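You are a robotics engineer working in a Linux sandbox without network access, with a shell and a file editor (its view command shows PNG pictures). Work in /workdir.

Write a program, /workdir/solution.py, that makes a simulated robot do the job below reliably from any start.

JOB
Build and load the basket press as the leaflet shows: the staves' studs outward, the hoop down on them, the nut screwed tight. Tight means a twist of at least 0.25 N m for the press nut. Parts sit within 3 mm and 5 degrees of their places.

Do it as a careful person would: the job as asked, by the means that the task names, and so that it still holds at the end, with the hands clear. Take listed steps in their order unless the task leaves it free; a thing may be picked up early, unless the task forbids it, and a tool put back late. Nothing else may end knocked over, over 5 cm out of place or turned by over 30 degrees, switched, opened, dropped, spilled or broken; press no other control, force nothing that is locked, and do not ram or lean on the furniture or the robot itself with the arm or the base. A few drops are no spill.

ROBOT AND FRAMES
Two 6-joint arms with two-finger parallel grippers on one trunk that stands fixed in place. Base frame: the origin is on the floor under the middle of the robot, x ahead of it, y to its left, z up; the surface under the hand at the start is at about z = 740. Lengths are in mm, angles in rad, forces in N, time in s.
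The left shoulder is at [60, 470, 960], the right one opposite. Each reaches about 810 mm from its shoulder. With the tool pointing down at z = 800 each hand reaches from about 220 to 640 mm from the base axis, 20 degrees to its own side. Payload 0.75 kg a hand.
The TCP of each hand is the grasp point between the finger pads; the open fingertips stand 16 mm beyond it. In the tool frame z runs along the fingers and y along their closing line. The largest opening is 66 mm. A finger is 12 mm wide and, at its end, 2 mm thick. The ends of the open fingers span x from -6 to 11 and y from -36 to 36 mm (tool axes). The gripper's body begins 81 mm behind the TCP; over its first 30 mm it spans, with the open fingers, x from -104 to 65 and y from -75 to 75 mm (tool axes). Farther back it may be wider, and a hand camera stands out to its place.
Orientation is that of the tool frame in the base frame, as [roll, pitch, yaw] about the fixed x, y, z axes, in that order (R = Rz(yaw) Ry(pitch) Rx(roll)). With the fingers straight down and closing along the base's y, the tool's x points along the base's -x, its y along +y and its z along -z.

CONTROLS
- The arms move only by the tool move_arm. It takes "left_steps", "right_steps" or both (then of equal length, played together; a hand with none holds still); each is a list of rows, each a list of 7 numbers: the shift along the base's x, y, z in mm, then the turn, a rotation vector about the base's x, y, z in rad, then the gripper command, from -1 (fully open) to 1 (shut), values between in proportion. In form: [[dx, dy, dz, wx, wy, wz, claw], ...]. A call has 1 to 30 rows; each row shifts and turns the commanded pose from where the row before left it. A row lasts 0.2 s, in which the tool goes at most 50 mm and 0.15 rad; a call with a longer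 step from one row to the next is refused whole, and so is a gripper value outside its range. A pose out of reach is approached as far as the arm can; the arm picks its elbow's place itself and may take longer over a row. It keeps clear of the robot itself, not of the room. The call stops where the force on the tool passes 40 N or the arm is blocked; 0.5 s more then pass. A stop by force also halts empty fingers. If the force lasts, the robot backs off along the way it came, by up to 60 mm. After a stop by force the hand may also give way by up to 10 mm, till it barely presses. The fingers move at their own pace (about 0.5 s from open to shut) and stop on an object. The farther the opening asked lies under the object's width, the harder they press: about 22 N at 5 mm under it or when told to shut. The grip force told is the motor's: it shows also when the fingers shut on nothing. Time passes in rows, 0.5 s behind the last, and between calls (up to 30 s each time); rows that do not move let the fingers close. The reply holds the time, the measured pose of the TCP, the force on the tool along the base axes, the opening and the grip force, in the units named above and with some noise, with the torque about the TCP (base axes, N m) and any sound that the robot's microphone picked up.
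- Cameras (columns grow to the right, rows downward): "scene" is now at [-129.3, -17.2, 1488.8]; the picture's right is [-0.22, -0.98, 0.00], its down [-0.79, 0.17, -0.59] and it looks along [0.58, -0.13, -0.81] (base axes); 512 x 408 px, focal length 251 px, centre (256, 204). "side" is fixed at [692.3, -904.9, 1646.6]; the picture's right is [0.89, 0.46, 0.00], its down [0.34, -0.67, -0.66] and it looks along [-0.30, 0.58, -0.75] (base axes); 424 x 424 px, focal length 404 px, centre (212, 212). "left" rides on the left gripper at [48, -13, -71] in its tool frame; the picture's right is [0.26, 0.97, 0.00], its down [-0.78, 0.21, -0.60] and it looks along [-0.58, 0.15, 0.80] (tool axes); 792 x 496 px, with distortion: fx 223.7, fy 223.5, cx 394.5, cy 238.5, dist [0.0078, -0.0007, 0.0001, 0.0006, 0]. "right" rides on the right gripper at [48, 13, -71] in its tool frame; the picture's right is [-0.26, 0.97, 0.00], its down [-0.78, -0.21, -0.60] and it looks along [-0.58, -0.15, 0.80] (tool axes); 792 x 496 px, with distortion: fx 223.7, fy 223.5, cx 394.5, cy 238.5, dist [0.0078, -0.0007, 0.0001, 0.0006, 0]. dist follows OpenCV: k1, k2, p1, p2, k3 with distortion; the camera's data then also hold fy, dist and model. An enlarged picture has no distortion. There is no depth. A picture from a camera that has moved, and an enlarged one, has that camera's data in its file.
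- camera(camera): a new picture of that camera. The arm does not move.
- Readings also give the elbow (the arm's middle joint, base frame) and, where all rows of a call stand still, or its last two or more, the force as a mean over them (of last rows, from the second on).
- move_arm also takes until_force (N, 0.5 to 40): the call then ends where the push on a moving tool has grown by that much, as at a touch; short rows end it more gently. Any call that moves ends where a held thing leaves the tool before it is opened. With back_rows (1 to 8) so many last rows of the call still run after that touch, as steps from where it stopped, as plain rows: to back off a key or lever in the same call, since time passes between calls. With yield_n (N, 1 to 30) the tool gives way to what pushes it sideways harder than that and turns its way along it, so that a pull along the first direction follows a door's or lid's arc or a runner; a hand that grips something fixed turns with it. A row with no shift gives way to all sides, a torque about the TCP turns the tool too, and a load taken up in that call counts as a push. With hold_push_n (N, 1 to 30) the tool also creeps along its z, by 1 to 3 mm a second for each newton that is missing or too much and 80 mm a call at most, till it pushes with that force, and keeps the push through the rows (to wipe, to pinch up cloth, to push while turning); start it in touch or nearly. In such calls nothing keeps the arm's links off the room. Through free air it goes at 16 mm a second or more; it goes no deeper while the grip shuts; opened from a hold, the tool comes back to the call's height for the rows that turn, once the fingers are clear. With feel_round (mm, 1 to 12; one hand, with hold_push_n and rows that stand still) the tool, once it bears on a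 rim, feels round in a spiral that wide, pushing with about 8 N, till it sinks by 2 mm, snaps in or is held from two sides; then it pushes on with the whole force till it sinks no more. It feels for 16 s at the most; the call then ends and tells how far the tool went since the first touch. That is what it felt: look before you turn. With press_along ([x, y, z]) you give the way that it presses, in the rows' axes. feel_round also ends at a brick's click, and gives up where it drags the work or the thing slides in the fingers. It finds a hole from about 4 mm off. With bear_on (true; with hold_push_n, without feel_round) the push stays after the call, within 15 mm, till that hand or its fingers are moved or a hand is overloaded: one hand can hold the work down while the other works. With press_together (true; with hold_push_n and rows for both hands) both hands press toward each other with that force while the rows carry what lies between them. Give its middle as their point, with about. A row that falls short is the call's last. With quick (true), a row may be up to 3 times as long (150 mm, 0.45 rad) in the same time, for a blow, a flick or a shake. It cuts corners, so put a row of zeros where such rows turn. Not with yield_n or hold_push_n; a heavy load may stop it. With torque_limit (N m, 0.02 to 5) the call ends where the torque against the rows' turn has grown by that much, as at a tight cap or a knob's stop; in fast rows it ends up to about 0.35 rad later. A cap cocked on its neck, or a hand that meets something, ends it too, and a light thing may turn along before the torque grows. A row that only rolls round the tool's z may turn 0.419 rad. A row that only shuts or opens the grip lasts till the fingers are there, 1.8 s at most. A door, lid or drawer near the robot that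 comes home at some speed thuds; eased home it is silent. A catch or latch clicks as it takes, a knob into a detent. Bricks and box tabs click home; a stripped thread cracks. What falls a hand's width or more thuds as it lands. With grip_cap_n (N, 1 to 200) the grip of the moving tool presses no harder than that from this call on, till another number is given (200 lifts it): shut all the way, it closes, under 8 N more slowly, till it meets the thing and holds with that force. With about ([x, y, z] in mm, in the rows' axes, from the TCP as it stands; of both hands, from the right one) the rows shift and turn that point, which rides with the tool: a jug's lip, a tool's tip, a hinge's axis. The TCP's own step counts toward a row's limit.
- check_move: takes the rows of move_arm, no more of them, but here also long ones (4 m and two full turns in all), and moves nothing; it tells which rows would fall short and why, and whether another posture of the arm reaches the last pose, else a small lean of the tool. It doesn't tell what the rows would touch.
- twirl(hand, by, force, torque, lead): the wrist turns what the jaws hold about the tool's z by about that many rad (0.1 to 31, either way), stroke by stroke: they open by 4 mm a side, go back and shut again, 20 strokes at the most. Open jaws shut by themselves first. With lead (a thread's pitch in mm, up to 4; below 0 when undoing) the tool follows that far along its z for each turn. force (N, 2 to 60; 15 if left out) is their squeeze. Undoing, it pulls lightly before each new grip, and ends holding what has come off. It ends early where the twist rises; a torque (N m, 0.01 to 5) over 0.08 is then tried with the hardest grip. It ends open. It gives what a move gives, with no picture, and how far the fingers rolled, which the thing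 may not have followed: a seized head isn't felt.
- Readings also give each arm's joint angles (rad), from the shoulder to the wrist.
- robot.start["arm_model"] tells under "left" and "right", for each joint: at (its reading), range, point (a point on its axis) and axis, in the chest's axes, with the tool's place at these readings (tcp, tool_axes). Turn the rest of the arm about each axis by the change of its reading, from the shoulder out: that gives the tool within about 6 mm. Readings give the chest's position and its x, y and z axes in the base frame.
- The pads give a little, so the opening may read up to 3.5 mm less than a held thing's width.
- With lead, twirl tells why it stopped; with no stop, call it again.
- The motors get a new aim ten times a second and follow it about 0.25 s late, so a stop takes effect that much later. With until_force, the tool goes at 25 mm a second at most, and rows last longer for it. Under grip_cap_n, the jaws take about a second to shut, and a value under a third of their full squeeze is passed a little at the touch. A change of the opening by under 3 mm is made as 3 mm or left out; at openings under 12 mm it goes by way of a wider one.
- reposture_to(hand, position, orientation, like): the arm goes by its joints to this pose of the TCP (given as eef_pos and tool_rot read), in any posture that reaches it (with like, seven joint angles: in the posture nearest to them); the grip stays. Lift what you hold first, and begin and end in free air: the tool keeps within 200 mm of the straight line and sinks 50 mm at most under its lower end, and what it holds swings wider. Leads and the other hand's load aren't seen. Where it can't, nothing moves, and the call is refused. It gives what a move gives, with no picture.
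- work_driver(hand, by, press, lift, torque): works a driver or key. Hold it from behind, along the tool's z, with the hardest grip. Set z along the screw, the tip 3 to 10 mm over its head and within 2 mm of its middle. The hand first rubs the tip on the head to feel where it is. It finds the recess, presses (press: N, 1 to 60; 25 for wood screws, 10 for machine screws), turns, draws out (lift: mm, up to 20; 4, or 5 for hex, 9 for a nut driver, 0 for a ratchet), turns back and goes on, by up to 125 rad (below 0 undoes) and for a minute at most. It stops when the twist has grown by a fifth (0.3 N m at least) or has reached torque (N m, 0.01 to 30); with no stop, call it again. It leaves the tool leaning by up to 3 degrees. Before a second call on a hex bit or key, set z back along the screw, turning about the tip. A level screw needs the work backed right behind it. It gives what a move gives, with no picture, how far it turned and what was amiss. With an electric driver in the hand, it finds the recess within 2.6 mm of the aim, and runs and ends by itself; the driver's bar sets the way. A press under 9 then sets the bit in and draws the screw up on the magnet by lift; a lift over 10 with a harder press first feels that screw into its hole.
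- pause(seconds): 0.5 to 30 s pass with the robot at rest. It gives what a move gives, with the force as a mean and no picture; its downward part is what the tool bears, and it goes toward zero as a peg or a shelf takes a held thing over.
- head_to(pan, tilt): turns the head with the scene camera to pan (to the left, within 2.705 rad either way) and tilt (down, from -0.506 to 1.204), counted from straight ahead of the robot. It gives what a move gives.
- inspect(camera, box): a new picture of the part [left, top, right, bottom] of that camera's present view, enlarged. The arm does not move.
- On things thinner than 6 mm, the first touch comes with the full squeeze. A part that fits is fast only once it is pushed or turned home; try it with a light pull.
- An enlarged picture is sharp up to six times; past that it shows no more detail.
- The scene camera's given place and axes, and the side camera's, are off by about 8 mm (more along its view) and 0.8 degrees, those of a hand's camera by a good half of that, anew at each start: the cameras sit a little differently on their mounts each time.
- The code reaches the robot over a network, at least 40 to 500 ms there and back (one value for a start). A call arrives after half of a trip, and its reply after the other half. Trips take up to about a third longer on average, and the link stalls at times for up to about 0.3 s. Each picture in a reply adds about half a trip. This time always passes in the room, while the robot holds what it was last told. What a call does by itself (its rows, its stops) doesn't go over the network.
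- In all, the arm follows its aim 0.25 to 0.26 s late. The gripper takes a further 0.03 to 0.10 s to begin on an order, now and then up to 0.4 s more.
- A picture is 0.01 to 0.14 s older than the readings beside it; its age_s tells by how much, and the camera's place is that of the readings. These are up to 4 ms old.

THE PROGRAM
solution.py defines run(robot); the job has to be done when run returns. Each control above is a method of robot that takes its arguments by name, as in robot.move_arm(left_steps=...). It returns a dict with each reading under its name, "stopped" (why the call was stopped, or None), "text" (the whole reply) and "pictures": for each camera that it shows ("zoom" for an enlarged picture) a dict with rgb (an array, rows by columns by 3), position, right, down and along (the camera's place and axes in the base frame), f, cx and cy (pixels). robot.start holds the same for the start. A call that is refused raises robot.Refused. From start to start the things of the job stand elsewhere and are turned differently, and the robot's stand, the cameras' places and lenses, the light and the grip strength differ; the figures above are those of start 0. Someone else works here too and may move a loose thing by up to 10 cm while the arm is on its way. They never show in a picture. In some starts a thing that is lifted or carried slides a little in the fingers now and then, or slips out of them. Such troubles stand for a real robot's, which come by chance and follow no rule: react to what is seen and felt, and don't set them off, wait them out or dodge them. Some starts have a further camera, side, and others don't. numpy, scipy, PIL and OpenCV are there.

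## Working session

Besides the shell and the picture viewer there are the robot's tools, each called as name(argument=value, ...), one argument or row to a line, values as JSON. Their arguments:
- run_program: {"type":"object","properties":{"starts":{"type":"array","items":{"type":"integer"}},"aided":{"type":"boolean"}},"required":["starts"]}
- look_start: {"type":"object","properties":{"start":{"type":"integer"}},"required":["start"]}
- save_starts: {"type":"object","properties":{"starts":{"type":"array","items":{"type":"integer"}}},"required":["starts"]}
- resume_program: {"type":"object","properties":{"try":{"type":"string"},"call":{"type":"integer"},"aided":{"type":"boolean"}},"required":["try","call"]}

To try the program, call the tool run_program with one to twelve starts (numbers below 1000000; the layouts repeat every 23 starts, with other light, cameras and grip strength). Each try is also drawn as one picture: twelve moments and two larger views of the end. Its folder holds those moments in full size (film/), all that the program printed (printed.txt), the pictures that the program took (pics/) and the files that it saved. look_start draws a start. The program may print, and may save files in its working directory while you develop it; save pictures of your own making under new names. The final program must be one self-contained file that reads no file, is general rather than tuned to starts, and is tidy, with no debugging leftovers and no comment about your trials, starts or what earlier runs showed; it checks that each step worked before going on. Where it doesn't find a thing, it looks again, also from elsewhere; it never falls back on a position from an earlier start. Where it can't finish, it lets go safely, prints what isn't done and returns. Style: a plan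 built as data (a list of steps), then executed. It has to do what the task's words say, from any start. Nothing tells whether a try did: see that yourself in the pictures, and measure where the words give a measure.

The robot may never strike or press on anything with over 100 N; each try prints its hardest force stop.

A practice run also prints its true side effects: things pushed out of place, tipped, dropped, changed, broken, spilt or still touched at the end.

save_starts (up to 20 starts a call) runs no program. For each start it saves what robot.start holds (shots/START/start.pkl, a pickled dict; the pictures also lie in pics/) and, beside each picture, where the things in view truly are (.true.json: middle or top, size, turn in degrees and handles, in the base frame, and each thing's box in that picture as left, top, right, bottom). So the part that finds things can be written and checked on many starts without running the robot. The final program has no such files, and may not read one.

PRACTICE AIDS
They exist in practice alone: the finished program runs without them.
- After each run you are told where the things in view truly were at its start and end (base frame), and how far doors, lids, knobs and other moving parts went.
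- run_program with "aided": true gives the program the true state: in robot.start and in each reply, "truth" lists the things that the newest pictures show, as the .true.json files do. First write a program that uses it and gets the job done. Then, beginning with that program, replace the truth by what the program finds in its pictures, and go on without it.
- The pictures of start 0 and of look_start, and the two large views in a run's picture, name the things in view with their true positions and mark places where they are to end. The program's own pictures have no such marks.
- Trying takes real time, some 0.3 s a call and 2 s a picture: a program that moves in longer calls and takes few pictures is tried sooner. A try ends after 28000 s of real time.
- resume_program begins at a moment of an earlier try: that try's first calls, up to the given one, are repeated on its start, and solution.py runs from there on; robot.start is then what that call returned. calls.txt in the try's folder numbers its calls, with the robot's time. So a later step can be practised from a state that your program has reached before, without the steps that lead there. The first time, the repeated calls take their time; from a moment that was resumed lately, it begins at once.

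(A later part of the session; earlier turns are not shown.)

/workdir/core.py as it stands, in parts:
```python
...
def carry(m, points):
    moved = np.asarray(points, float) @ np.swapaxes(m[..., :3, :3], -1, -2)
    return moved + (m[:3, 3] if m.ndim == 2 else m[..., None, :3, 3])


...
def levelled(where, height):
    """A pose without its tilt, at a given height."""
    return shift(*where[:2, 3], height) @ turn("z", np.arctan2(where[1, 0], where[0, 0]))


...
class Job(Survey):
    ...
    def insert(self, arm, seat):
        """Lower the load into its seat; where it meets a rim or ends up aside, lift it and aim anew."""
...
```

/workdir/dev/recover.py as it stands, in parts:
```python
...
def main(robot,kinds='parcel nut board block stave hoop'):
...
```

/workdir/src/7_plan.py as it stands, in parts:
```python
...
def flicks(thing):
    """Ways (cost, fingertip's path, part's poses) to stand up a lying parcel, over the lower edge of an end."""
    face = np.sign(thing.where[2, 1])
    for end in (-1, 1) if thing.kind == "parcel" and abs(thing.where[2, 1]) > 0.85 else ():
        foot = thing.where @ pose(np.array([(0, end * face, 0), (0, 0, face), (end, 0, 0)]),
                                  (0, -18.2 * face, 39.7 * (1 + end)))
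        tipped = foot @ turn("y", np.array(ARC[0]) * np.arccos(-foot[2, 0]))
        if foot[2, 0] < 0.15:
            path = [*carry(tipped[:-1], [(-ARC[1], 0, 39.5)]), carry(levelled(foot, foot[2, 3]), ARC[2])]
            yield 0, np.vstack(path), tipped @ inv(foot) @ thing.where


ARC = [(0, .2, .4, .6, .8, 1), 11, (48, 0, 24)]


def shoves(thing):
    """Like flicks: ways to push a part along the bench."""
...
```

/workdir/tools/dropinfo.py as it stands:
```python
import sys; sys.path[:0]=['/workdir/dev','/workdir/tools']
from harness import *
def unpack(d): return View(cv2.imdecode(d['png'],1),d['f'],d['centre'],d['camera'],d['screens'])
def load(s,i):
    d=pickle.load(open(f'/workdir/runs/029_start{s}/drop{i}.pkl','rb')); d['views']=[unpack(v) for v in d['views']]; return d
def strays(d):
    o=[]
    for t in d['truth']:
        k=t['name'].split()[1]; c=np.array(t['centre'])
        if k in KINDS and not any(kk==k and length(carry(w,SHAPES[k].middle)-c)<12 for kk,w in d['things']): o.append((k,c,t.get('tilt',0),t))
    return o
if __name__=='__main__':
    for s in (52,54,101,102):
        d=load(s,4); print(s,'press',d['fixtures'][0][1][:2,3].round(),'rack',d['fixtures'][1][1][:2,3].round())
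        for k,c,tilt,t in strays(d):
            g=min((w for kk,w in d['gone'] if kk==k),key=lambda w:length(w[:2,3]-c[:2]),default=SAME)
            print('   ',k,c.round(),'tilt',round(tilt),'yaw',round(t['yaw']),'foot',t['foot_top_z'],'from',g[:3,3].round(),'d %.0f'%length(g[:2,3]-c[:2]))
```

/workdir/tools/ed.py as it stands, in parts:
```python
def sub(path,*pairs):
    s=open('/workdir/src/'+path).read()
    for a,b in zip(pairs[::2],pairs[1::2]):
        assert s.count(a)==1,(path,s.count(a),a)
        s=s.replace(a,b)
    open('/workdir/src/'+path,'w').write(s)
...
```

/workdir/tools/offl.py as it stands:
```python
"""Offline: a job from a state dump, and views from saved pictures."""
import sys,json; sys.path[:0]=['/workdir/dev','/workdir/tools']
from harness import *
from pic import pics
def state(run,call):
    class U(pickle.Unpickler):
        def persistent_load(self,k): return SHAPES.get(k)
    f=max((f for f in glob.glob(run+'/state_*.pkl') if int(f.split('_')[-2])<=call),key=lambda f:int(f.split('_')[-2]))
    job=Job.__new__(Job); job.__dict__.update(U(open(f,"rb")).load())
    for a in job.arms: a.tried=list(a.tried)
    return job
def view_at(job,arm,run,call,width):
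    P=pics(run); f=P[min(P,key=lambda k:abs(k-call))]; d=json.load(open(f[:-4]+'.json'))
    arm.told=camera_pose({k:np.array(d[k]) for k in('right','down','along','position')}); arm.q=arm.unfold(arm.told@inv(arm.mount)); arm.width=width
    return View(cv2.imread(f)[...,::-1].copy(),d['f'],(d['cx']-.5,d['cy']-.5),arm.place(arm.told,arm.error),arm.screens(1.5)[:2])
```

```bash
cd /workdir; cat src/1_geo.py src/2_parts.py; cat dev/recover.py dev/drops.py dev/wrapper.py dev/tracing.py dev/harness.py
```

```text
"""Build and load the basket press with two arms, guided by edge models of its parts."""
from collections import namedtuple
from copy import copy
from functools import lru_cache
from itertools import cycle, product

import cv2
import numpy as np
from scipy.optimize import least_squares
from scipy.spatial import ConvexHull
from scipy.spatial.transform import Rotation

cv2.setNumThreads(1)
PI = np.pi


# ---------------------------------------------------------------- poses (4 x 4, mm and rad)

def pose(rot=np.eye(3), at=(0, 0, 0)):
    rot, at = np.asarray(rot), np.asarray(at)
    m = np.zeros(np.broadcast_shapes(rot.shape[:-2], at.shape[:-1]) + (4, 4))
    m[..., :3, :3], m[..., :3, 3], m[..., 3, 3] = rot, at, 1
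    return m


def shift(x=0.0, y=0.0, z=0.0):
    return pose(at=np.stack(np.broadcast_arrays(x, y, z), -1))


def turn(axis, angle):
    i, j = {"x": (1, 2), "y": (2, 0), "z": (0, 1)}[axis]
    m = np.zeros(np.shape(angle) + (4, 4)) + np.eye(4)
    m[..., i, i] = m[..., j, j] = np.cos(angle)
    m[..., j, i], m[..., i, j] = np.sin(angle), -np.sin(angle)
    return m


def inv(m):
    back = np.swapaxes(m[..., :3, :3], -1, -2)
    return pose(back, -(back @ m[..., :3, 3:])[..., 0])


def carry(m, points):
    moved = np.asarray(points, float) @ np.swapaxes(m[..., :3, :3], -1, -2)
    return moved + (m[:3, 3] if m.ndim == 2 else m[..., None, :3, 3])


def twist(six):
    """The pose that shifts by the first three numbers and turns by the last three."""
    six = np.array(six, float)
    return pose(Rotation.from_rotvec(six[..., 3:]).as_matrix(), six[..., :3])


def untwist(m):
    return np.concatenate([m[..., :3, 3], Rotation.from_matrix(m[..., :3, :3]).as_rotvec()], -1)


def levelled(where, height):
    """A pose without its tilt, at a given height."""
    return shift(*where[:2, 3], height) @ turn("z", np.arctan2(where[1, 0], where[0, 0]))


def beside(where, offset):
    """A pose moved by an offset along its own heading, across it, and straight up."""
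    return shift(*levelled(where, 0)[:3, :3] @ offset) @ where


def length(v):
    return np.linalg.norm(v, axis=-1)


def unit(v):
    return v / np.maximum(length(v), 1e-9)[..., None]


# ---------------------------------------------------------------- solid models

def prism(outline, *heights):
    return np.array([(x, y, z) for x, y in outline for z in heights], float)


def cuboid(x0, x1, y0, y1, z0, z1):
    return prism([(x0, y0), (x1, y0), (x1, y1), (x0, y1)], z0, z1)


def lathe(*profile, sides=24):
    """The convex solid through circles of the given (radius, height)."""
    a = (np.arange(sides) + 0.5) * 2 * PI / sides
    return np.vstack([prism(r * np.c_[np.cos(a), np.sin(a)], z) for r, z in profile])


def around(solid, count):
    return [carry(turn("z", 2 * PI * k / count), solid) for k in range(count)]


def ring(*profile, sides):
    """A many-sided ring with a convex section of (apothem, height) points."""
    return around([(r, s * r * np.tan(PI / sides), z) for r, z in profile for s in (-1, 1)], sides)


def wall(inner, outer, z0, z1, sides):
    return ring((inner, z0), (outer, z0), (outer, z1), (inner, z1), sides=sides)


def mirrored(solid):
    return [np.array(solid, float), np.array(solid) * (-1.0, 1, 1)]


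class Bulk:
    """A union of convex solids."""

    def __init__(self, solids):
        self.solids = list(solids)
        planes = [np.unique(ConvexHull(solid).equations.round(6), axis=0) for solid in self.solids]
        self.planes = np.vstack(planes)
        self.first = np.cumsum([0] + [len(p) for p in planes[:-1]])
        self.corners = np.vstack(self.solids)
        self.low, self.high = self.corners.min(0), self.corners.max(0)
        self.middle = (self.low + self.high) / 2
        self.radius = length(self.corners - self.middle).max()

    def distance(self, points):
        """A lower bound of each point's distance, negative inside."""
        heights = self.planes[:, :3] @ points.T + self.planes[:, 3:]
        return np.maximum.reduceat(heights, self.first).min(0) if len(points) else np.zeros(0)

    def hides(self, eye, points, grow=-0.15):
        """Which of the points this bulk, grown by some mm, hides from the eye."""
        rays = points - eye
        near = length(np.cross(rays, self.middle - eye)) < (self.radius + 5) * length(rays)
        hidden = np.zeros(len(points), bool)
        if near.any():
            height = (self.planes[:, :3] @ eye + self.planes[:, 3] - grow)[:, None]
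            slope = self.planes[:, :3] @ rays[near].T + 1e-12
            cut = -height / slope
            enter = np.maximum.reduceat(np.where(slope < 0, cut, 0), self.first)
            leave = np.minimum.reduceat(np.where(slope > 0, cut, 1), self.first)
            hidden[near] = (enter < np.minimum(leave, 1)).any(0)
        return hidden


class Shape(Bulk):
    """A bulk with points along the edges that a camera can see, and a plainer bulk to keep clear of."""

    def __init__(self, solids, step=2.0, plain=None):
        super().__init__(solids)
        self.bulk = Bulk(plain) if plain else self
        rng, rows = np.random.default_rng(0), []
        volumes = np.array([ConvexHull(solid).volume for solid in self.solids])
        self.inside = np.array([rng.dirichlet(np.full(len(self.solids[k]), 0.5)) @ self.solids[k]
                                for k in rng.choice(len(volumes), 60, p=volumes / volumes.sum())])
        for solid in self.solids:
            hull = ConvexHull(solid)
            for i, k in np.ndindex(hull.neighbors.shape):
                j = hull.neighbors[i, k]
                n1, n2 = hull.equations[[i, j], :3]
                if j > i and n1 @ n2 < 0.9999:
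                    a, b = solid[np.delete(hull.simplices[i], k)]
                    count = max(1, round(length(b - a) / step))
                    rows += [(a + (b - a) * (s + 0.5) / count, unit(b - a), n1, n2) for s in range(count)]
        points, along, n1, n2 = np.array(rows).transpose(1, 0, 2)
        filled = np.mean([self.distance(points + 0.3 * (np.cos(a) * n1 + np.sin(a) * np.cross(along, n1))) < 0
                          for a in (np.arange(72) + 0.5) * PI / 36], axis=0)
        crease = np.abs(filled - 0.5) > 0.06
        keep = (filled < 0.9) & (crease | ((filled < 0.49) & ((n1 * n2).sum(1) > 0.8)))
        self.points, self.along, self.n1, self.n2, self.crease = (a[keep] for a in (points, along, n1, n2, crease))

    def edges(self, eye):
        """The numbers of the edge points that are in sight of the eye."""
        rays = eye - self.points
        outline = (self.n1 * rays).sum(1) * (self.n2 * rays).sum(1) < 0
        index = np.flatnonzero(self.crease | outline)
        return index[~self.hides(eye, self.points[index])]


# ---------------------------------------------------------------- the things of the job

BENCH = 740.0                             # the bench top, in the base frame
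FLOOR, RING, SPINDLE = 50.0, 66.0, 188.5  # the press's floor, its ring of slots, its spindle's tip
LEAFLET_LEAN = 0.4


def press_shape():
    gusset = prism([(51.6, 18.4), (62.3, 18.4), (62.3, 25.8), (51.6, 21.37)], FLOOR, RING)
    gusset = np.vstack([gusset, carry(turn("z", PI / 4), gusset * (1, -1, 1))])
    feet = around(cuboid(80.5, 117.3, -11.9, 11.9, 0, 6.5), 3)
    return Shape(wall(48.7, 51.6, FLOOR, RING, 8) + wall(62.3, 66.8, FLOOR, RING, 8) + around(gusset, 8)
                 + ring((86.8, FLOOR), (93.2, FLOOR), (95.8, 64), (90.5, 64), sides=40)
                 + [lathe((93.48, FLOOR), (60, 38), sides=40), lathe((6.95, FLOOR), (6.95, 98.7)),
                    lathe((7.1, 98.7), (7.1, SPINDLE - 2), (5.1, SPINDLE)),
                    cuboid(-5.6, 5.6, -48.7, 48.7, FLOOR, 61.5)] + feet,
                 3, feet + [lathe((60, 0), (97, 45), (97, RING), sides=16), cuboid(-118, -90, -7, 7, 38, 56),
                            lathe((7.3, RING), (7.3, SPINDLE), sides=12)])


def rack_shape():
    xs = [-115] + [55 * k + s for k in (-1.5, -0.5, 0.5, 1.5) for s in (-19, 19)] + [115]
    bars = [cuboid(-115, 115, a, b, 0, 23.7) for a, b in ((-55, -36), (-24, 24), (36, 55))]
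    posts = [cuboid(a, b, y - 6, y + 6, 0, 23.7) for a, b in zip(xs[::2], xs[1::2]) for y in (-30, 30)]
    return Shape(bars + posts, 3, [cuboid(-115, 115, -55, 55, 0, 24)])


SHAPES = {
    "press": press_shape(),
    "rack": rack_shape(),
    "leaflet": Shape([np.vstack([cuboid(0, 200, -216, 216, 0, 1), cuboid(110, 125, -216, 216, 280, 281)])], 8),
    "parcel": Shape([np.vstack(mirrored(prism([(45.5, -18), (45.5, -7.5), (19.6, 18.4)], 0.4, 79)))]),
    "stave": Shape([np.vstack(mirrored([(17.85, y, z) for y, z in
                                        ((-4.9, 0), (4.9, 0), (4.9, 98.5), (2, 104), (-4.9, 104))])),
                    cuboid(-6.8, 6.8, 4.9, 9.8, 67.7, 73.6)]),
    "hoop": Shape(wall(63, 66.1, 0, 15.6, 8) + mirrored(cuboid(66.1, 91.8, -3, 3, 0, 15.6)), 3),
    "board": Shape(mirrored(prism([(8.4, -24.9), (50.4, -24.9), (50.4, -4.8), (20.8, 24.8), (8.4, 24.8)], 0, 11.8))
                   + [cuboid(-8.4, 8.4, -17.3, 24.8, 0, 11.8), cuboid(-6.7, 6.7, -9.4, 18, 11.8, 26.3)]),
    "block": Shape([cuboid(-12.9, 12.9, -33.8, 33.8, 0, 25.6)]),
    "nut": Shape([lathe((28.1, 0), (28.1, 3.7), sides=32), lathe((13.1, 3.7), (13.1, 24))]
                 + wall(7.1, 13, 24, 25.9, 24) + mirrored(cuboid(11.2, 29.5, -2.9, 2.9, 10.4, 30.8))),
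}

# How the two log tints (red over blue, green over both) of each thing differ from the bench's.
TINTS = {"press": (-0.4, 0.5), "rack": (-0.55, 0.0), "parcel": (0.24, 0.09),
         "stave": (0.38, 0.11), "hoop": (0.3, -0.45), "board": (0.2, 0.07), "block": (0.05, -0.13), "nut": (0.5, 0.3)}

DOWN = turn("y", PI)                      # the tool with its fingers straight down
PAD = np.array([4.0, 0.0, 9.0])           # the middle of the finger pads, in the tool frame

Grasp = namedtuple("Grasp", "pose width gap cost seating")  # seating: a further cost for work in the press
Kind = namedtuple("Kind", "grasps rests seats twins entries gate slack play leeway ends tips berth", defaults=[1, [], 0])


def pinches(point, heading, width, gap, leans, cost=0.0, seating=0.0):
    """Grasps with the pads at a point of a part: both ways round, leaning about the closing line."""
    return [Grasp(shift(*point) @ turn("z", heading + flip) @ DOWN @ turn("y", np.radians(lean)) @ shift(*-PAD),
                  width, gap, cost, seating) for flip in (0, PI) for lean in leans]


def lying(kind, *turns):
    """Poses in which a part touches the bench once it is spun and then tilted by so many degrees."""
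    shape = SHAPES[kind]
    poses = [turn("x", tilt) @ turn("z", spin) @ shift(*-shape.middle) for spin, tilt in np.radians(turns)]
    return [shift(z=-carry(where, shape.corners)[:, 2].min()) @ where for where in poses]


LEANS = range(-75, 76, 15)
SAME, HALF_TURN = np.eye(4), turn("z", PI)


def telltale(kind, count, turns):
    """The last solids of a shape, the rest of it, and turns of the part that only those solids tell apart."""
    solids = SHAPES[kind].solids
    return Shape(solids[-count:], 1.5), Bulk(solids[:-count]), np.array(turns)


TELLTALES = {"stave": telltale("stave", 1, [end @ side for end in (SAME, shift(z=104) @ DOWN) for side in (SAME, HALF_TURN)]),
             "press": telltale("press", 4, turn("z", np.arange(8) * PI / 4)),
             "hoop": telltale("hoop", 2, turn("z", np.arange(4) * PI / 4)),
             "nut": telltale("nut", 2, turn("z", np.arange(18) * PI / 18))}

HUB_GRASP = pinches((0, 0, 16), -0.4, 26, 7, [0])[0]  # askew, so that the wings stop a slip
PITCH, NUT_HOME, TIGHT = 2.0, FLOOR + 118, 0.45   # the thread's pitch, the blocks' top, the twist aimed at (N m)

# grasps: in the part's frame. rests: how it can lie on the bench. seats: its places in the press's frame.
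# twins: turns that make no difference there. entries: where it may hover before it goes in, from its seat.
# gate: the height over its seat at which it gets narrow. slack: how well it has to be centred there.
# play: how far off it may seem when it is down. leeway: how far off it may be once it is let go.
# ends: at how many turns about its own y it looks alike. tips: poses from which it settles upright.
# berth: how much farther from the spindle it passes the gate.
KINDS = {
    "parcel": Kind(
        grasps=[g for x in (-15, 0, 15) for g in pinches((x, 0, 71), 0, 36.4, 5, LEANS, 0.3 * (x != 0))
                + pinches((x, 0, 76), 0, 36.4, 4, LEANS, 1.2)],
        rests=[SAME, *lying("parcel", (0, 90), (0, -90))], ends=2,
        seats=[turn("z", side * PI / 2) @ shift(0, 27.5, FLOOR) for side in (1, -1)],
        twins=[SAME], entries=[(0, 16, 34), (0, 6, 100)], gate=16, slack=1.0, play=1.2, leeway=2.1),
    "stave": Kind(
        grasps=pinches((0, 0, 92), 0, 10, 7, LEANS) + pinches((0, 0, 91), PI / 2, 36, 5, LEANS, 2.5, 4)
        + [g for x in (-10, 10) for g in pinches((x, 0, 94), 0, 10, 7, (-68, -52, 52, 68), 0.6)]
        + pinches((0, 0, 50), 0, 10, 7, (-110, -90, -70, 70, 90, 110), 3, 5)
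        + [g for y, z in product((-5, 5), (30, 55, 85))
           for g in pinches((0, y, z), PI / 2, 36, 5, range(-150, 151, 12), 3, 5)],
        rests=[SAME, *lying("stave", (0, 90), (0, -85.9), (90, 90), (-90, 90))], ends=2,
        seats=[turn("z", k * PI / 4) @ shift(0, 57, FLOOR) for k in range(8)],
        twins=[SAME], entries=[(0, 18, 36), (0, 0, 40), (0, 0, 120)], gate=16, slack=0.7, play=3.5, leeway=2.4),
    "hoop": Kind(
        grasps=[g for x in (-77, 77) for g in pinches((x, 0, 9.5), 0, 6, 6, LEANS)]
        + [g for a in np.arange(8) * PI / 4 if abs(np.cos(a)) < 0.9
           for g in pinches((64.5 * np.cos(a), 64.5 * np.sin(a), 9.5), a + PI / 2, 3, 6, LEANS, 1.0)],
        rests=[SAME], ends=2, seats=[turn("z", PI / 2) @ shift(z=FLOOR + 73.8)],
        twins=[SAME, HALF_TURN], entries=[(0, 0, 52), (0, 0, 80)], gate=29, slack=1.2, play=4.5, leeway=2.2),
    "board": Kind(
        grasps=[g for y in (-1.5, 5) for g in pinches((0, y, 21), PI / 2, 13.4, 6, LEANS, 0.7 * (y > 0))]
        + [g for x in (-14, 14) for g in pinches((x, 0, 6), 0, 49.7, 5, (-150, -135, -125, 125, 135, 150, 180), 3, 9)],
        rests=[SAME, *lying("board", (0, 90), (0, 180))], tips=lying("board", *product((90, -90), (55, 70))),
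        seats=[turn("z", side * PI / 2) @ shift(0, 25.5, FLOOR + 80) for side in (1, -1)],
        twins=[SAME], entries=[(0, 14, 42), (0, 0, 75)], gate=24, slack=0.8, play=3.0, leeway=2.2),
    "block": Kind(
        grasps=[g for y in (-21, 21) for g in pinches((0, y, 24), PI / 2, 26, 4, LEANS, 0.2)]
        + pinches((0, 0, 16), PI / 2, 26, 6, LEANS),
        rests=[SAME, *lying("block", (0, 90), (0, -90))], ends=4,
        seats=[shift(-side / 2, side * 21.3, FLOOR + 92) @ turn("z", PI / 2) for side in (1, -1)],
        twins=[SAME, HALF_TURN], entries=[(12, 0, 32), (-12, 0, 32), (0, 0, 62)], gate=14.5, slack=0.9, play=1.4,
        leeway=1.6, berth=1.5),
    "nut": Kind(
        grasps=[g for a in (-0.45, 0, 0.45) for g in pinches((0, 0, 16), a, 26, 6, LEANS, 2 * abs(a))]
        + [g for x in (-22, 22) for g in pinches((x, 0, 23), 0, 6, 6, LEANS, 2.0)]
        + pinches((0, 0, 17), PI / 2, 59, 3.5, range(-168, 181, 12), 3, 9),
        rests=[SAME, *lying("nut", (0, 124), (0, -124), (0, 180))], tips=lying("nut", *product((0, 180), (30, 50))),
        seats=[shift(z=SPINDLE - 9)],
        twins=[turn("z", k * PI / 6) for k in range(12)], entries=[(0, 0, 28)], gate=9, slack=0.7, play=2.0, leeway=2.2),
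}


"""Dev only: from a scene with dropped parts, bring each tumbled one upright."""
from tracing import *
def main(robot,kinds='parcel nut board block stave hoop'):
    job=Traced(robot); job.headings=cycle((PI/2,-PI/2,.5,-.5)); s=start_no()
    job.things=[Thing(k,w) for k,w in pickle.load(open(f'/tmp/found_{s}_4.pkl','rb'))]
    for kind in kinds.split():
        for t in [t for t in job.things if t.kind==kind and not t.upright()]:
            say('#### ',kind,t.frame()[:3,3].round(),t.where[2,:3].round(1))
            try:
                for k in range(4):
                    m,more=job.choose([t],0)
                    if not m and kind=='parcel': job.stand_up(t)
                    elif not m: say('no move'); break
                    elif more and not t.upright(): job.carry_out(m)
                    else: break
                say('RESULT',kind,t.frame()[:3,3].round(),t.where[2,:3].round(1))
            except Trouble as e:
                say('TROUBLE',job.robot.n,e)
                try: job.let_go()
                except Trouble as e: say(e)
    job.park(); cv2.imwrite('end.jpg',overlay(job.panorama(),[t.body() for t in job.things]))
"""Dev only: drop parts on purpose during their carry, and keep pictures of where they end."""
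from tracing import *
class Dropping(Counting):
    cut=None; truth=[]
    def __getattr__(s,name):
        f=Counting.__getattr__(s,name)
        def call(**k):
            hit=False
            if name=='move_arm' and s.cut is not None:
                key=[x for x in k if x.endswith('steps')][0]; rows=[list(r) for r in k[key]]
                if s.cut<len(rows):
                    rows=rows[:s.cut+2]; hit=True
                    for r in rows[s.cut:]: r[6]=s.claw
                    k[key]=rows; s.cut=None
                else: s.cut-=len(rows)
            r=f(**k)
            if r.get('truth'): s.truth=r['truth']
            if hit: r=dict(r,stopped='dropped')
            return r
        return call
def rows_of(job,arm,stops):
    n=[0]; p=job.play; aim=arm.aim
    job.play=lambda arm,aims,*a,**k:n.__setitem__(0,len(aims)); learn=arm.lag.learn; arm.lag.learn=lambda *a:None
    job.sweep(arm,stops); del job.play; del arm.lag.learn; return n[0]
def drop(job,kind,rng,gone,share=None):
    loose=[t for t in job.things if t.kind==kind and t.seat is None and t not in gone]
    seats=job.open_seats(kind); m,more=job.choose([loose[rng.integers(len(loose))]],seats[rng.integers(len(seats))])
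    if not m or not job.pick(m): return
    arm=m.arm; stops=delivery(arm,arm.q,arm.load,m.goal,job.obstacles(m.thing)); n=rows_of(job,arm,stops)
    job.robot.cut=int((rng.random() if share is None else share)*(n-2)); job.robot.claw=1-2*(arm.load.grasp.width+8)/66; c=job.robot.cut
    try: job.sweep(arm,stops)
    except Trouble: pass
    m.thing.where=arm.tool()@arm.load.held; arm.opening=arm.load.grasp.width+8; arm.load=None; gone.append(m.thing)
    say('DROP',kind,'row',c,'of',n,six(m.thing.where).round())
    job.let_go()
def main(robot):
    job=Traced(robot); job.robot=Dropping(robot,job.robot.n); rng=np.random.default_rng(start_no()); gone=[]
    for a in('find_fixtures','calibrate','take_stock'): job.attempt(a,())
    groups=[['parcel','stave','board'],['stave','nut','block'],['parcel','stave','hoop'],['stave','board','block'],['stave','stave']]
    for i,g in enumerate(groups):
        for kind in g:
            try: drop(job,kind,rng,gone)
            except Trouble as e:
                say('trouble',e)
                try: job.let_go()
                except Trouble: pass
            for t in gone:
                if t in job.things: job.things.remove(t)
        job.park(); views=[job.panorama()]; T=job.robot.robot.camera(camera='scene').get('truth'); job.robot.n+=1; views+=job.overviews(0)
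        pickle.dump(dict(views=[pack(v) for v in views],fixtures=names(job.fixtures()),things=[(t.kind,t.where) for t in job.things],gone=[(t.kind,t.where) for t in gone],truth=T),open('drop%d.pkl'%i,'wb'))
        cv2.imwrite('drop%d.jpg'%i,views[0].rgb[...,::-1]); job.dump()
import sys
sys.path.insert(0,'/workdir/dev')
from tracing import main
def run(robot): main(robot)
"""Dev only: a Job that logs what it does."""
from harness import *
import traceback, copy
class Counting:
    def __init__(s,robot,n=0): s.robot=robot; s.n=n; s.start=robot.start; s.Refused=robot.Refused; s.time=robot.start['time_s']; s.last=None
    def __getattr__(s,name):
        f=getattr(s.robot,name)
        def call(**k):
            r=f(**k); s.n+=1; s.time=r.get('time_s',s.time)
            if name!='inspect': s.last=r
            if r.get('stopped'): say('   STOPPED',s.n,r['stopped'])
            for line in r['text'].split('\n'):
                if 'sound' in line.lower() or 'hear' in line.lower(): say('   SOUND',s.n,line[:200])
            return r
        return call
FITS=[]
def wrapfit(name):
    f=getattr(core,name)
    def g(views,bodies,frame,spread,*a,**k):
        top=not wrapfit.depth; wrapfit.depth+=1
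        try: fit=f(views,bodies,frame,spread,*a,**k)
        finally: wrapfit.depth-=1
        if top and not wrapfit.quiet: FITS.append((views[0] if isinstance(views,list) else views,[(s,fit.motion@w) for s,w in bodies],fit,six(inv(frame)@fit.motion@frame),a[0] if a else ()))
        return fit
    setattr(core,name,g)
wrapfit.depth=0; wrapfit.quiet=False
wrapfit('align'); wrapfit('hunt')
def flush(tag,n):
    if not FITS: return
    imgs={}; txt=[]
    for i,(v,b,fit,m,scr) in enumerate(FITS):
        imgs[id(v)]=overlay(v,b,scr,col=[(0,255,255),(255,255,0),(255,0,255)][i%3],img=imgs.get(id(v))); txt.append('%.2f/%d %s'%(fit.share,fit.count,m.round(1)))
    for k,im in enumerate(imgs.values()): cv2.imwrite('o%04d%s_%s.jpg'%(n,'abcdefghijklmnopqrstuvwxyz'[k%26] if k else '',tag),im,[cv2.IMWRITE_JPEG_QUALITY,88])
    say('  ',n,tag,' | '.join(txt[:4])); FITS.clear()
class Traced(Job):
    def __init__(s,robot):
        s.robot=Counting(robot); s.resumed=s.restore()
        if not s.resumed: super().__init__(s.robot)
    def dump(s):
        r=s.robot; d={k:v for k,v in s.__dict__.items() if k!='robot'}
        class P(pickle.Pickler):
            def persistent_id(self,o):
                for k,v in SHAPES.items():
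                    if o is v: return k
                if isinstance(o,np.ndarray) and o.size>300000: return 'big'
        with open('state_%04d_%.1f.pkl'%(r.n,r.time),'wb') as f: P(f).dump(d)
    def restore(s):
        class U(pickle.Unpickler):
            def persistent_load(self,k): return SHAPES.get(k)
        c=[]
        for f in glob.glob('/workdir/runs/*/state_*.pkl'):
            t=float(f[:-4].split('_')[-1])
            if abs(t-s.robot.time)<1.5 and s.robot.time>0:
                d=U(open(f,'rb')).load(); c.append((max(round(length(a.chain(a.q)[2][:3,3]-s.robot.start[a.name+'_eef_pos'])/3) for a in d['arms']),-os.path.getmtime(f),f,d))
        if not c: return False
        e,_,f,d=min(c,key=lambda c:c[:2]); say('restored',f,e); s.__dict__.update(d); s.robot.n=int(f.split('_')[-2]); return True
def hook(name,text=None):
    f=getattr(Job,name)
    def g(s,*a,**k):
        top=not hook.depth; hook.depth+=1
        try: r=f(s,*a,**k)
        finally:
            hook.depth-=1
            if top: flush(name,s.robot.n)
        if text: say('     ',text(s,r,*a))
        return r
    setattr(Traced,name,g)
hook.depth=0
hook('locate'); hook('in_hand'); hook('sighting'); hook('confirm',lambda s,r,arm,thing,seat:'sits %s %s'%(r,six(inv(seat)@thing.where).round(1))); hook('gauge',lambda s,r,arm,seat:'off %s held %s w %.1f F %s'%((s.offset(arm,r)*[1,1,1,57.3,57.3,57.3]).round(1),six(arm.load.grasp.pose@arm.load.held).round(1),arm.width,arm.force))
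def _choose(s,loose,seat,*a):
    if not loose: return None,0
    s.dump(); t0=time.time(); m,more=Job.choose(s,loose,seat,*a); kind=loose[0].kind
    if not m: return m,more
    g=KINDS[kind].grasps[m.grasp]
    say('==',s.robot.n,kind,seat,m.arm.name,'from',m.thing.where[:3,3].round(),'to',m.goal[:3,3].round(),'more',more,'cost %.1f'%m.cost,'w',g.width,'pad',(g.pose@shift(*PAD))[:3,3].round(),'lean %.0f'%np.degrees(np.arccos(-.9999*(m.goal@g.pose)[2,2])),'swivel %.2f %d'%tuple(m.swivel),'%.1fs'%(time.time()-t0))
    return m,more
Traced.choose=_choose
def _settle(s,arm,tool,*a,**k):
    n=s.robot.n; r=Job.settle(s,arm,tool,*a,**k)
    if not r: say('      settle',r,s.robot.n-n,six(inv(tool)@arm.tool()).round(1))
    return r
Traced.settle=_settle

_route=core.route
def route2(arm,goal,*a):
    t0=time.time(); r=_route(arm,goal,*a)
    if time.time()-t0>1.5 or r is None or len(r)>3: say('      route',None if r is None else len(r),'%.1fs'%(time.time()-t0))
    return r
core.route=route2

def start_no():
    return int(os.getcwd().split('start')[-1])
def pack(v): return dict(png=cv2.imencode('.png',v.rgb)[1],f=v.f,centre=v.centre,camera=v.camera,screens=v.screens)
def unpack(d): return View(cv2.imdecode(d['png'],1),d['f'],d['centre'],d['camera'],d['screens'])
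def names(bodies): return [(next(k for k,v in SHAPES.items() if v is s),w) for s,w in bodies]
_inv=core.inventory; NINV=[0]
def inv2(views,known,wanted,middle,hints=()):
    NINV[0]+=1; t0=time.time()
    pickle.dump(dict(views=[pack(v) for v in views],known=names(known),wanted=wanted),open('stock%d.pkl'%NINV[0],'wb'))
    wrapfit.quiet=True; things,missing=_inv(views,known,wanted,middle,hints); wrapfit.quiet=False
    cv2.imwrite('stock%d.jpg'%NINV[0],overlay(views[0],known+[t.body() for t in things]))
    T=truth_things(start_no()%23); o=[]
    for t in things:
        u=min(T,key=lambda u:length(u.frame()[:3,3]-t.frame()[:3,3])); e=six(inv(u.where)@t.where); sym=t.kind in('hoop','block','nut')
        if u.kind!=t.kind or length(e[:3])>12 or min(abs(e[5]),abs(abs(e[5])-180) if sym else 999)>5: o.append('%s%s~%s%s'%(t.kind,t.where[:3,3].round(),u.kind,e.round()))
    say('STOCK',NINV[0],len(views),'views missing',missing,'odd',*o,'%.0fs'%(time.time()-t0))
    return things,missing
core.inventory=inv2
def _find(s):
    wrapfit.quiet=True; pan=Job.panorama
    def p2(self):
        v=pan(self); pickle.dump(pack(v),open('pan.pkl','wb')); return v
    Traced.panorama=p2
    try: Job.find_fixtures(s)
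    finally: wrapfit.quiet=False; del Traced.panorama
    say('FIX',[(n,six(w)[[0,1,5]].round()) for n,w in names(s.fixtures())])
Traced.find_fixtures=_find
def _cal(s):
    try: Job.calibrate(s)
    finally: say('CAL',len(s.calibration.sightings),'median %.2f'%np.median(np.abs(s.calibration.residual)),'max',np.abs(s.calibration.residual).max(1).round(1),six(s.press)[[0,1,5]])
Traced.calibrate=_cal
def _attempt(s,action,arguments):
    if s.resumed and action in('find_fixtures','calibrate','take_stock') and (s.bench or action=='find_fixtures' or (action=='calibrate' and len(s.calibration.sightings)>10)): return True
    say('##',s.robot.n,action,*arguments,'t=%.0f'%s.robot.time); s.dump()
    return Job.attempt(s,action,arguments)
Traced.attempt=_attempt
def _print(*a):
    say('PRINT',*a)
    if sys.exc_info()[0]: say('    at',' < '.join(f.name for f in traceback.extract_tb(sys.exc_info()[2])[::-1] if 'core' in f.filename))
    print(*[str(x)[:90] for x in a])
core.print=_print
def _let_go(s):
    s.dump(); Job.let_go(s)
Traced.let_go=_let_go
def main(robot):
    t0=time.time(); job=Traced(robot)
    core.Job=lambda robot:job
    try: core.run(robot)
    except Exception: say(traceback.format_exc()); raise
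    say('END',job.robot.n,'calls t=%.0f real %.0f'%(job.robot.time,time.time()-t0))

def _grip(s,arm,opening,*a):
    Job.grip(s,arm,opening,*a)
    if opening==0: say('      grip',s.robot.n,'w',arm.width,'F',arm.force)
Traced.grip=_grip
Traced.offset=lambda s,arm,goal: untwist(inv(goal) @ arm.tool() @ arm.load.held)

def _play(s,arm,aims,*a,**k):
    r=Job.play(s,arm,aims,*a,**k)
    if sys._getframe(1).f_code.co_name=='tighten': say('      twist',s.robot.n,'q6 %.3f aim %.3f T %.2f'%(arm.q[5],arm.aim[5],arm.torque),'z %.1f'%arm.tool()[2,3],'F',arm.force)
    return r
Traced.play=_play
"""Dev only: cached calibration, truth, logging."""
import sys, pickle, glob, os, time
sys.path[:0]=['/workdir','/workdir/tools']
import numpy as np, cv2
import core
from core import *
np.set_printoptions(precision=2,suppress=True,linewidth=190)
LOGF=None; COUNT=[0]
def say(*a):
    global LOGF
    if LOGF is None: LOGF=open('log.txt','w')
    print(*a,file=LOGF,flush=True)
def six(m): return untwist(m)*[1,1,1,57.3,57.3,57.3]
def key(start): return tuple(np.round(start['pictures']['scene']['position'],0))+(round(start['pictures']['scene']['f']),)
def cached(rig,start):
    for f in sorted(glob.glob('/workdir/runs/*/survey.pkl')):
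        d=pickle.load(open(f,'rb'))
        if key(d['start'])==key(start):
            for c in rig.calibration.cameras:
                c.error=d['errors'][c.name]
                if c.name!='scene': c.mount=Arm(c.name,d['start']).mount; c.read(start)
            rig.calibration.marks=d['marks']; return d
def layout_of(start):
    import json
    best=None
    for s in range(23):
        d=pickle.load(open(f'/workdir/shots/{s}/start.pkl','rb'))
        e=np.abs(np.array(d['left_eef_pos'])-start['left_eef_pos']).sum()+np.abs(np.array(d['right_eef_pos'])-start['right_eef_pos']).sum()
        if best is None or e<best[0]: best=(e,s)
    return best[1]
def true_pose(t):
    n=t['name'].split()[1]; x,y,z=t['centre']
    W=shift(x,y,t['foot_top_z'][0])@turn('z',np.radians(t['yaw']))
    if n=='stave':
        if t['tilt']>45: W=W@turn('z',np.pi)@KINDS['stave'].rests[1]
        else: W=W@turn('z',np.pi)@shift(0,-2.5,0)
    return n,W
def truth_things(s):
    from truth import truth
    return [Thing(*true_pose(t)) for t in truth(s)]
def overlay(view,bodies,screens=(),col=(0,255,255),img=None):
    if img is None:
        img=view.rgb[...,::-1].astype(float); img=np.clip(img*np.clip(115/np.median(img[...,1]),1,3),0,255).astype(np.uint8).copy()
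    for k,(sh,W) in enumerate(bodies):
        for p in sight(view,sh,W,[(s,w,0) for j,(s,w) in enumerate(bodies) if j!=k]+list(screens),3000)[1]:
            cv2.circle(img,tuple((p*16).round().astype(int)),10,col,-1,cv2.LINE_AA,4)
    return img
def save(tag,img):
    COUNT[0]+=1; cv2.imwrite('o%03d_%s.jpg'%(COUNT[0],tag),img,[cv2.IMWRITE_JPEG_QUALITY,90]); return COUNT[0]
def bench(job):
    pts=np.vstack([t.corners() for t in job.things]+[carry(W,s.corners) for s,W in job.fixtures()])
    job.bench=Bulk([prism(pts[:,:2],BENCH-100,BENCH+100)])
```

```bash
cd /workdir; rm -f runs/039_start101/state_0536*.pkl; cat tools/ed.py; cat tools/build.sh; python3 - <<'E'
import sys; sys.path.insert(0,'tools')
from ed import *
sub('7_plan.py','''np.array(ARC[0]) * np.arccos(-foot[2, 0]))''','''np.linspace(0, np.arccos(-foot[2, 0]), 6))''',
'''[(-ARC[1], 0, 39.5)]), carry(levelled(foot, foot[2, 3]), ARC[2])]''','''[(-11, 0, 39.5)]), carry(levelled(foot, foot[2, 3]), (48, 0, 24))]''',
'''ARC = [(0, .2, .4, .6, .8, 1), 11, (48, 0, 24)]


''','')
E
sed -i 's/if not m and kind==.parcel.: job.stand_up(t)/if not m: job.nudge([t]); break/' dev/recover.py; bash tools/build.sh; awk 'length>120{print FILENAME": "FNR": "length}' src/*.py; cat src/3_views.py
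```

```text
def sub(path,*pairs):
    s=open('/workdir/src/'+path).read()
    for a,b in zip(pairs[::2],pairs[1::2]):
        assert s.count(a)==1,(path,s.count(a),a)
        s=s.replace(a,b)
    open('/workdir/src/'+path,'w').write(s)
def between(path,a,b,new):
    s=open('/workdir/src/'+path).read(); i=s.index(a); j=s.index(b,i+1) if b else len(s)
    open('/workdir/src/'+path,'w').write(s[:i]+new+s[j:])
#!/bin/bash
cd /workdir && cat src/[0-9]*.py > core.py
src/2_parts.py: 52: 121
src/2_parts.py: 78: 126
src/2_parts.py: 133: 121
src/4_find.py: 63: 121
src/4_find.py: 122: 124
src/4_find.py: 231: 122
src/6_rig.py: 18: 122
src/7_plan.py: 251: 121
src/7_plan.py: 264: 121
src/9_job.py: 285: 123
# ---------------------------------------------------------------- pictures, and models fitted to their edges

Fit = namedtuple("Fit", "motion share count covariance")


class View:
    """A picture with its pinhole camera; colours are kept as log brightness and two log tints."""

    def __init__(self, rgb, f, centre, camera, screens=()):
        self.rgb, self.f, self.centre, self.camera = rgb, f, np.array(centre, float), camera
        self.screens = list(screens)
        r, g, b = np.log(rgb.astype(np.float32) + 14).transpose(2, 0, 1)
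        self.colour = np.dstack([(r + g + b) / 3, r - b, 2 * g - r - b])
        self.size = np.array(rgb.shape[1::-1])

    def reduced(self, times):
        rgb = cv2.resize(self.rgb, None, fx=1 / times, fy=1 / times, interpolation=cv2.INTER_AREA)
        return View(rgb, self.f / times, (self.centre + 0.5) / times - 0.5, self.camera, self.screens)

    def pixels(self, points):
        """The pixels of points that are given in the camera's frame."""
        return self.f * points[..., :2] / np.maximum(points[..., 2:], 1) + self.centre

    def project(self, points):
        return self.pixels(carry(inv(self.camera), points))

    def shows(self, pixels, margin=3):
        return ((pixels > margin) & (pixels < self.size - 1 - margin)).all(-1)

    def rays(self, pixels):
        flat = (np.asarray(pixels) - self.centre) / self.f
        return np.concatenate([flat, np.ones_like(flat[..., :1])], -1) @ self.camera[:3, :3].T

    def ground(self, pixels, height):
        """Where the pixels' rays meet a level plane."""
        rays, eye = self.rays(pixels), self.camera[:3, 3]
        return eye + rays * (height - eye[2]) / np.minimum(rays[..., 2:], -1e-3)

    def clear(self, points, screens=()):
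        """Which of the points (base frame) no screen hides; a screen is (bulk, pose, margin)."""
        seen = np.ones(len(points), bool)
        for bulk, where, grow in [*self.screens, *screens]:
            local = inv(where)
            seen[seen] = ~bulk.hides(carry(local, self.camera[:3, 3]), carry(local, points[seen]), grow)
        return seen


def sample(image, pixels):
    pixels = np.asarray(pixels, np.float32)
    return cv2.remap(image, pixels[..., 0], pixels[..., 1], cv2.INTER_LINEAR, borderMode=cv2.BORDER_REPLICATE)


def sight(view, shape, where, screens=(), most=300):
    """Edge points of a shape that a view shows: base frame, pixels, and normals in the picture."""
    index = shape.edges(carry(inv(where), view.camera[:3, 3]))
    local = inv(view.camera) @ where
    points = carry(local, shape.points[index])
    index = index[view.shows(view.pixels(points)) & (points[:, 2] > 10)]
    index = index[view.clear(carry(where, shape.points[index]), screens)]
    points = carry(local, shape.points[index])
    pixels = view.pixels(points)
    along = view.pixels(points + 0.1 * shape.along[index] @ local[:3, :3].T) - pixels
    weight = np.minimum(1, length(along) * points[:, 2] / (0.06 * view.f))
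    keep = np.random.default_rng(0).random(len(index)) < weight * most / max(weight.sum(), 1)
    return carry(where, shape.points[index[keep]]), pixels[keep], unit(along[keep])[:, ::-1] * (1, -1)


def crossings(view, pixels, normals, span):
    """The edges that cross each normal: their offsets (px) and strengths (0 to 1), strongest first."""
    steps = np.arange(-span - 4, span + 5)[None, :, None]
    along = normals[:, None, ::-1] * (1, -1)
    lines = pixels[:, None] + steps * normals[:, None]
    left, middle, right = (sum(sample(view.colour, lines + (side + k) * along) for k in (-1, 0, 1)) / 3
                           for side in (-3, 0, 3))
    kernel = np.array([[-0.1, -0.45, -0.75, 0, 0.75, 0.45, 0.1]], np.float32) / 1.3
    across = length(cv2.filter2D((left + middle + right) / 3, -1, kernel))
    askew = length(cv2.blur(left - right, (3, 1)))
    a, b, c = across[:, 3:-5], across[:, 4:-4], across[:, 5:-3]
    clean = np.maximum(b - 0.6 * askew[:, 4:-4], 0)
    strength = np.where((b > a) & (b >= c), clean ** 2 / (clean ** 2 + 0.09 ** 2), 0)
    offset = np.arange(-span, span + 1) + np.clip(0.5 * (c - a) / np.maximum(2 * b - a - c, 1e-6), -0.5, 0.5)
    best = np.argsort(-strength, axis=1)[:, :2 + span // 3]
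    return np.take_along_axis(offset, best, 1), np.take_along_axis(strength, best, 1)


def levers(view, frame, points, normals):
    """How far points (base frame) move along their picture normals for a small twist of the frame."""
    p = carry(inv(view.camera), points)
    pull = np.c_[normals, -(normals * p[:, :2]).sum(1) / p[:, 2]] * view.f / p[:, 2:]
    pull = pull @ view.camera[:3, :3].T @ frame[:3, :3]
    return np.c_[pull, np.cross(carry(inv(frame), points), pull)]


def consensus(lever, offset, strength, mean, starts, width):
    """The change of unknowns (each of spread 1 about its mean) that lays most points on edges."""
    rng = np.random.default_rng(1)
    values, axes = np.linalg.eigh(lever.T @ lever / len(lever))
    size = np.minimum(1.0, 1.2 * width / np.sqrt(np.maximum(values, 1e-9)))
    z = (rng.normal(size=(starts, len(mean))) * size * rng.uniform(0.3, 1, (starts, 1))) @ axes.T
    z[0] = 0
    trust = min(1.0, 80 / len(lever))
    for sigma in np.geomspace(width, 1.0, 7):
        miss = offset - (z @ lever.T)[..., None]
        weight = strength * np.exp(-0.5 * (miss / sigma) ** 2)
        weight *= trust / sigma ** 2 / (0.25 + weight.sum(2, keepdims=True))
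        normal = (lever.T * weight.sum(2)[:, None]) @ lever + np.eye(len(mean))
        z = np.linalg.solve(normal, ((weight * offset).sum(2) @ lever + mean)[..., None])[..., 0]
    miss = offset - (z @ lever.T)[..., None]
    hits = (strength * np.exp(-0.5 * (miss / 1.3) ** 2)).max(2)
    best = np.argmax(hits.sum(1) * trust - 0.25 * ((z - mean) ** 2).sum(1))
    return z[best], hits[best].mean(), np.linalg.inv(normal[best])


def outlines(view, bodies, screens=()):
    """What sight gives, for several bodies (shape, pose) that may hide each other."""
    parts = [sight(view, shape, where, [(s, w, 0.0) for j, (s, w) in enumerate(bodies) if j != k] + list(screens),
                   400 if shape is SHAPES["press"] else 250) for k, (shape, where) in enumerate(bodies)]
    return [np.concatenate(column) for column in zip(*parts)]


def align(views, bodies, frame, spread, screens=(), spans=(10, 4), starts=60, start=np.eye(4)):
    """Move bodies as one, about a frame and within a spread, till their edges lie on those of the views."""
    spread = np.array(spread, float)
    total = untwist(inv(frame) @ start @ frame)
    for span in spans:
        motion = frame @ twist(total) @ inv(frame)
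        found = []
        for view in views:
            points, pixels, normals = outlines(view, [(s, motion @ w) for s, w in bodies], screens)
            if len(points) >= 12:
                found.append((levers(view, motion @ frame, points, normals), *crossings(view, pixels, normals, span)))
        if not found:
            return Fit(motion, 0.0, 0, np.diag(spread ** 2))
        lever, offset, strength = (np.concatenate(column) for column in zip(*found))
        step, share, covariance = consensus(lever * spread, offset, strength, -total / spread, starts, span / 3)
        total = untwist(twist(total) @ twist(step * spread))
        starts = max(6, starts // 4)
    return Fit(frame @ twist(total) @ inv(frame), share, len(lever), covariance * np.outer(spread, spread))


def edge_maps(view, blur):
    """For eight directions, how clearly an edge crosses each pixel."""
    smooth = cv2.GaussianBlur(view.colour, (0, 0), 0.8)
    gx, gy = (cv2.Sobel(smooth, -1, *d, scale=0.25) for d in ((1, 0), (0, 1)))
    xx, xy, yy = (cv2.GaussianBlur((a * b).sum(2), (0, 0), 0.8) for a, b in ((gx, gx), (gx, gy), (gy, gy)))
    power = np.hypot(xx - yy, 2 * xy) + 1e-9
    level = power / (power + 0.08 ** 2)
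    maps = []
    for a in np.arange(8) * PI / 4:
        agree = ((xx - yy) * np.float32(np.cos(a)) + 2 * xy * np.float32(np.sin(a))) / power
        crest = level * np.maximum(agree, 0) ** 2
        maps.append(cv2.GaussianBlur(crest - 0.7 * cv2.blur(crest, (15, 15)), (0, 0), blur))
    return np.array(maps)


def direction(normals):
    return np.round(np.arctan2(normals[..., 1], normals[..., 0]) * 8 / PI).astype(int) % 8


def hunt(view, bodies, frame, spread, screens=(), tries=4):
    """Like align, for bodies that may lie far from where they are expected in the picture."""
    ray = carry(inv(view.camera), frame[:3, 3])
    small = view.reduced(max(1, round(view.f / ray[2] / 1.3)))
    _, pixels, normals = outlines(small, bodies, screens)
    if len(pixels) < 12:
        return Fit(np.eye(4), 0.0, 0, np.diag(np.square(spread)))
    reach = int(min(120, 3 * max(spread[:3]) * small.f / ray[2] + 4))
    maps = np.pad(edge_maps(small, 1.2), ((0, 0), (reach, reach), (reach, reach)))
    score = sum(maps[k, v:v + 2 * reach + 1, u:u + 2 * reach + 1]
                for (u, v), k in zip(pixels.round().astype(int), direction(normals)))
    peaks = np.argwhere(score >= cv2.dilate(score, np.ones((7, 7))))
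    fits = []
    for v, u in peaks[np.argsort(-score[tuple(peaks.T)])[:tries]] - reach:
        moved = unit(ray + np.array([u, v, 0]) * ray[2] / small.f) * length(ray)
        fits.append(align([small], bodies, frame, spread, screens, (8, 4), 60,
                          shift(*view.camera[:3, :3] @ (moved - ray))))
    best = max(fits, key=lambda fit: fit.share * min(1, fit.count / len(pixels)))
    return align([view], bodies, frame, spread, screens, (8, 4), 30, best.motion)
```

```bash
cd /workdir; time OMP_NUM_THREADS=1 python3 tools/smoke.py runs/028_start99 99 2>&1 | tail -20; ls /tmp/found_*; cat tools/dropinv.py tools/dropplan.py
```

```text
Trouble: the fingers do not get round the stave
Trouble: the fingers do not get round the stave
Trouble: the fingers do not get round the stave
Trouble: the nut has seized above the blocks
Trouble: the nut has seized above the blocks
Trouble: the nut has seized above the blocks
Trouble: the nut has seized above the blocks
The press is built and the nut is tight.
697 calls 102s
/tmp/found_101_4.jpg
/tmp/found_101_4.pkl
/tmp/found_102_4.jpg
/tmp/found_102_4.pkl
/tmp/found_52_4.jpg
/tmp/found_52_4.pkl
/tmp/found_54_4.jpg
/tmp/found_54_4.pkl
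"""Inventory on a scene with dropped parts, against the truth."""
import sys; sys.path[:0]=['/workdir/dev','/workdir/tools']
from dropinfo import *
for a in sys.argv[1:]:
    s,i=map(int,a.split(':')); d=load(s,i); t0=time.time()
    K=[(SHAPES[k],w) for k,w in d['fixtures']]
    things,missing=inventory(d['views'],K,STOCK,K[0][1][1,3],d['things']+d['gone'])
    pickle.dump([(t.kind,t.where) for t in things],open(f'/tmp/found_{s}_{i}.pkl','wb'))
    cv2.imwrite(f'/tmp/found_{s}_{i}.jpg',overlay(d['views'][0],K+[t.body() for t in things]))
    print(a,'missing',missing,'%.0fs'%(time.time()-t0))
    T=[t for t in d['truth'] if t['name'].split()[1] in KINDS]
    for t in things:
        c=t.frame()[:3,3]; u=min([u for u in T if u['name'].split()[1]==t.kind],key=lambda u:length(np.array(u['centre'])-c),default=None)
        if u is None: print('   ',t.kind,c.round(),'no truth'); continue
        e=length(np.array(u['centre'])-c); tilt=np.degrees(np.arccos(.99999*t.where[2,2]))
        if e>5 or tilt>3 or u.get('tilt',0)>3: print('   ',t.kind,c.round(),'e %.0f tilt %.0f/%.0f'%(e,tilt,u.get('tilt',0)),'up',t.where[2,:3].round(1),'low %.0f'%t.corners()[:,2].min(),flush=True)
"""Can the planner bring each tumbled part to a seat?"""
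import sys; sys.path[:0]=['/workdir/dev','/workdir/tools']
from offl import *
from feas import desc
for a in sys.argv[1:]:
    s,i=map(int,a.split(':')); job=state(f'runs/029_start{s}',9999); job.__dict__.setdefault('headings',None)
    job.things=[Thing(k,w) for k,w in pickle.load(open(f'/tmp/found_{s}_{i}.pkl','rb'))]
    odd=[t for t in job.things if not t.upright() or t.corners()[:,2].min()>BENCH+10]
    odd.sort(key=lambda t:-t.frame()[2,3])
    for t in odd:
        if os.environ.get("K") and t.kind not in os.environ["K"]: job.things.remove(t); continue
        t0=time.time(); out=[f'{s} {t.kind} {t.frame()[:3,3].round()} up {t.where[2,:3].round(1)}']
        for k in range(4):
            m,more=job.choose([t],0)
            if not m:
                c,_,arm,tools=best_nudge(job.arms,t,job.obstacles(t),job.bench)
                if c<99:
                    d=(tools[-1]-tools[0])[:3,3]; out.append('%s %s %.1f %s'%('SHOVE' if len(tools)>9 else 'FLICK',arm.name,c,d.round()))
                    if len(tools)>9: t.where=shift(*unit(d)*45)@t.where; continue
                    m=1; break
            if not m: out.append('!!'); break
            out.append(desc(m)+'>'*more); t.moves+=1
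            if not more: break
            t.where=at_rest(t.kind,m.goal)
        if m: job.things.remove(t)
        print(*out,'%.0fs'%(time.time()-t0),flush=True)
real	1m45.100s
user	1m43.224s
sys	0m0.740s
```

```bash
cd /workdir; cat > solution.py <<'E'
import sys
sys.path.insert(0,'/workdir/dev')
from recover import *
def run(robot): main(robot)
E
cat dev/recover.py; OMP_NUM_THREADS=1 python3 tools/dropplan.py 52:4 2>&1 | tail -20
```

```text
"""Dev only: from a scene with dropped parts, bring each tumbled one upright."""
from tracing import *
def main(robot,kinds='parcel nut board block stave hoop'):
    job=Traced(robot); job.headings=cycle((PI/2,-PI/2,.5,-.5)); s=start_no()
    job.things=[Thing(k,w) for k,w in pickle.load(open(f'/tmp/found_{s}_4.pkl','rb'))]
    for kind in kinds.split():
        for t in [t for t in job.things if t.kind==kind and not t.upright()]:
            say('#### ',kind,t.frame()[:3,3].round(),t.where[2,:3].round(1))
            try:
                for k in range(4):
                    m,more=job.choose([t],0)
                    if not m: job.nudge([t]); break
                    elif not m: say('no move'); break
                    elif more and not t.upright(): job.carry_out(m)
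                    else: break
                say('RESULT',kind,t.frame()[:3,3].round(),t.where[2,:3].round(1))
            except Trouble as e:
                say('TROUBLE',job.robot.n,e)
                try: job.let_go()
                except Trouble as e: say(e)
    job.park(); cv2.imwrite('end.jpg',overlay(job.panorama(),[t.body() for t in job.things]))
52 block [ 412. -107.  819.] up [ 0. -0.  1.] blR26/15/15:1.2 0s
52 stave [455.  17. 772.] up [0. 1. 0.] stR36/15/75:8.3~0.22,0> stR10/0/0:0.5 2s
52 parcel [360.  52. 768.] up [ 0.7 -0.7  0. ] !! 2s
52 board [ 457. -400.  755.] up [-0. -0. -1.] boR50/46/65:7.9> boR13/15/15:0.4 2s
52 stave [ 574. -199.  748.] up [-0.  1.  0.] stR36/12/12:10.2>> stR36/36/54:7.0> stR10/0/0:0.5 5s
52 stave [383. 186. 746.] up [-0.  -1.   0.1] stL36/32/54:7.6> stR10/0/0:0.5 2s
52 stave [328. 141. 746.] up [ 0.  -1.   0.1] stL36/11/75:6.6> stR10/0/0:0.5 3s
```

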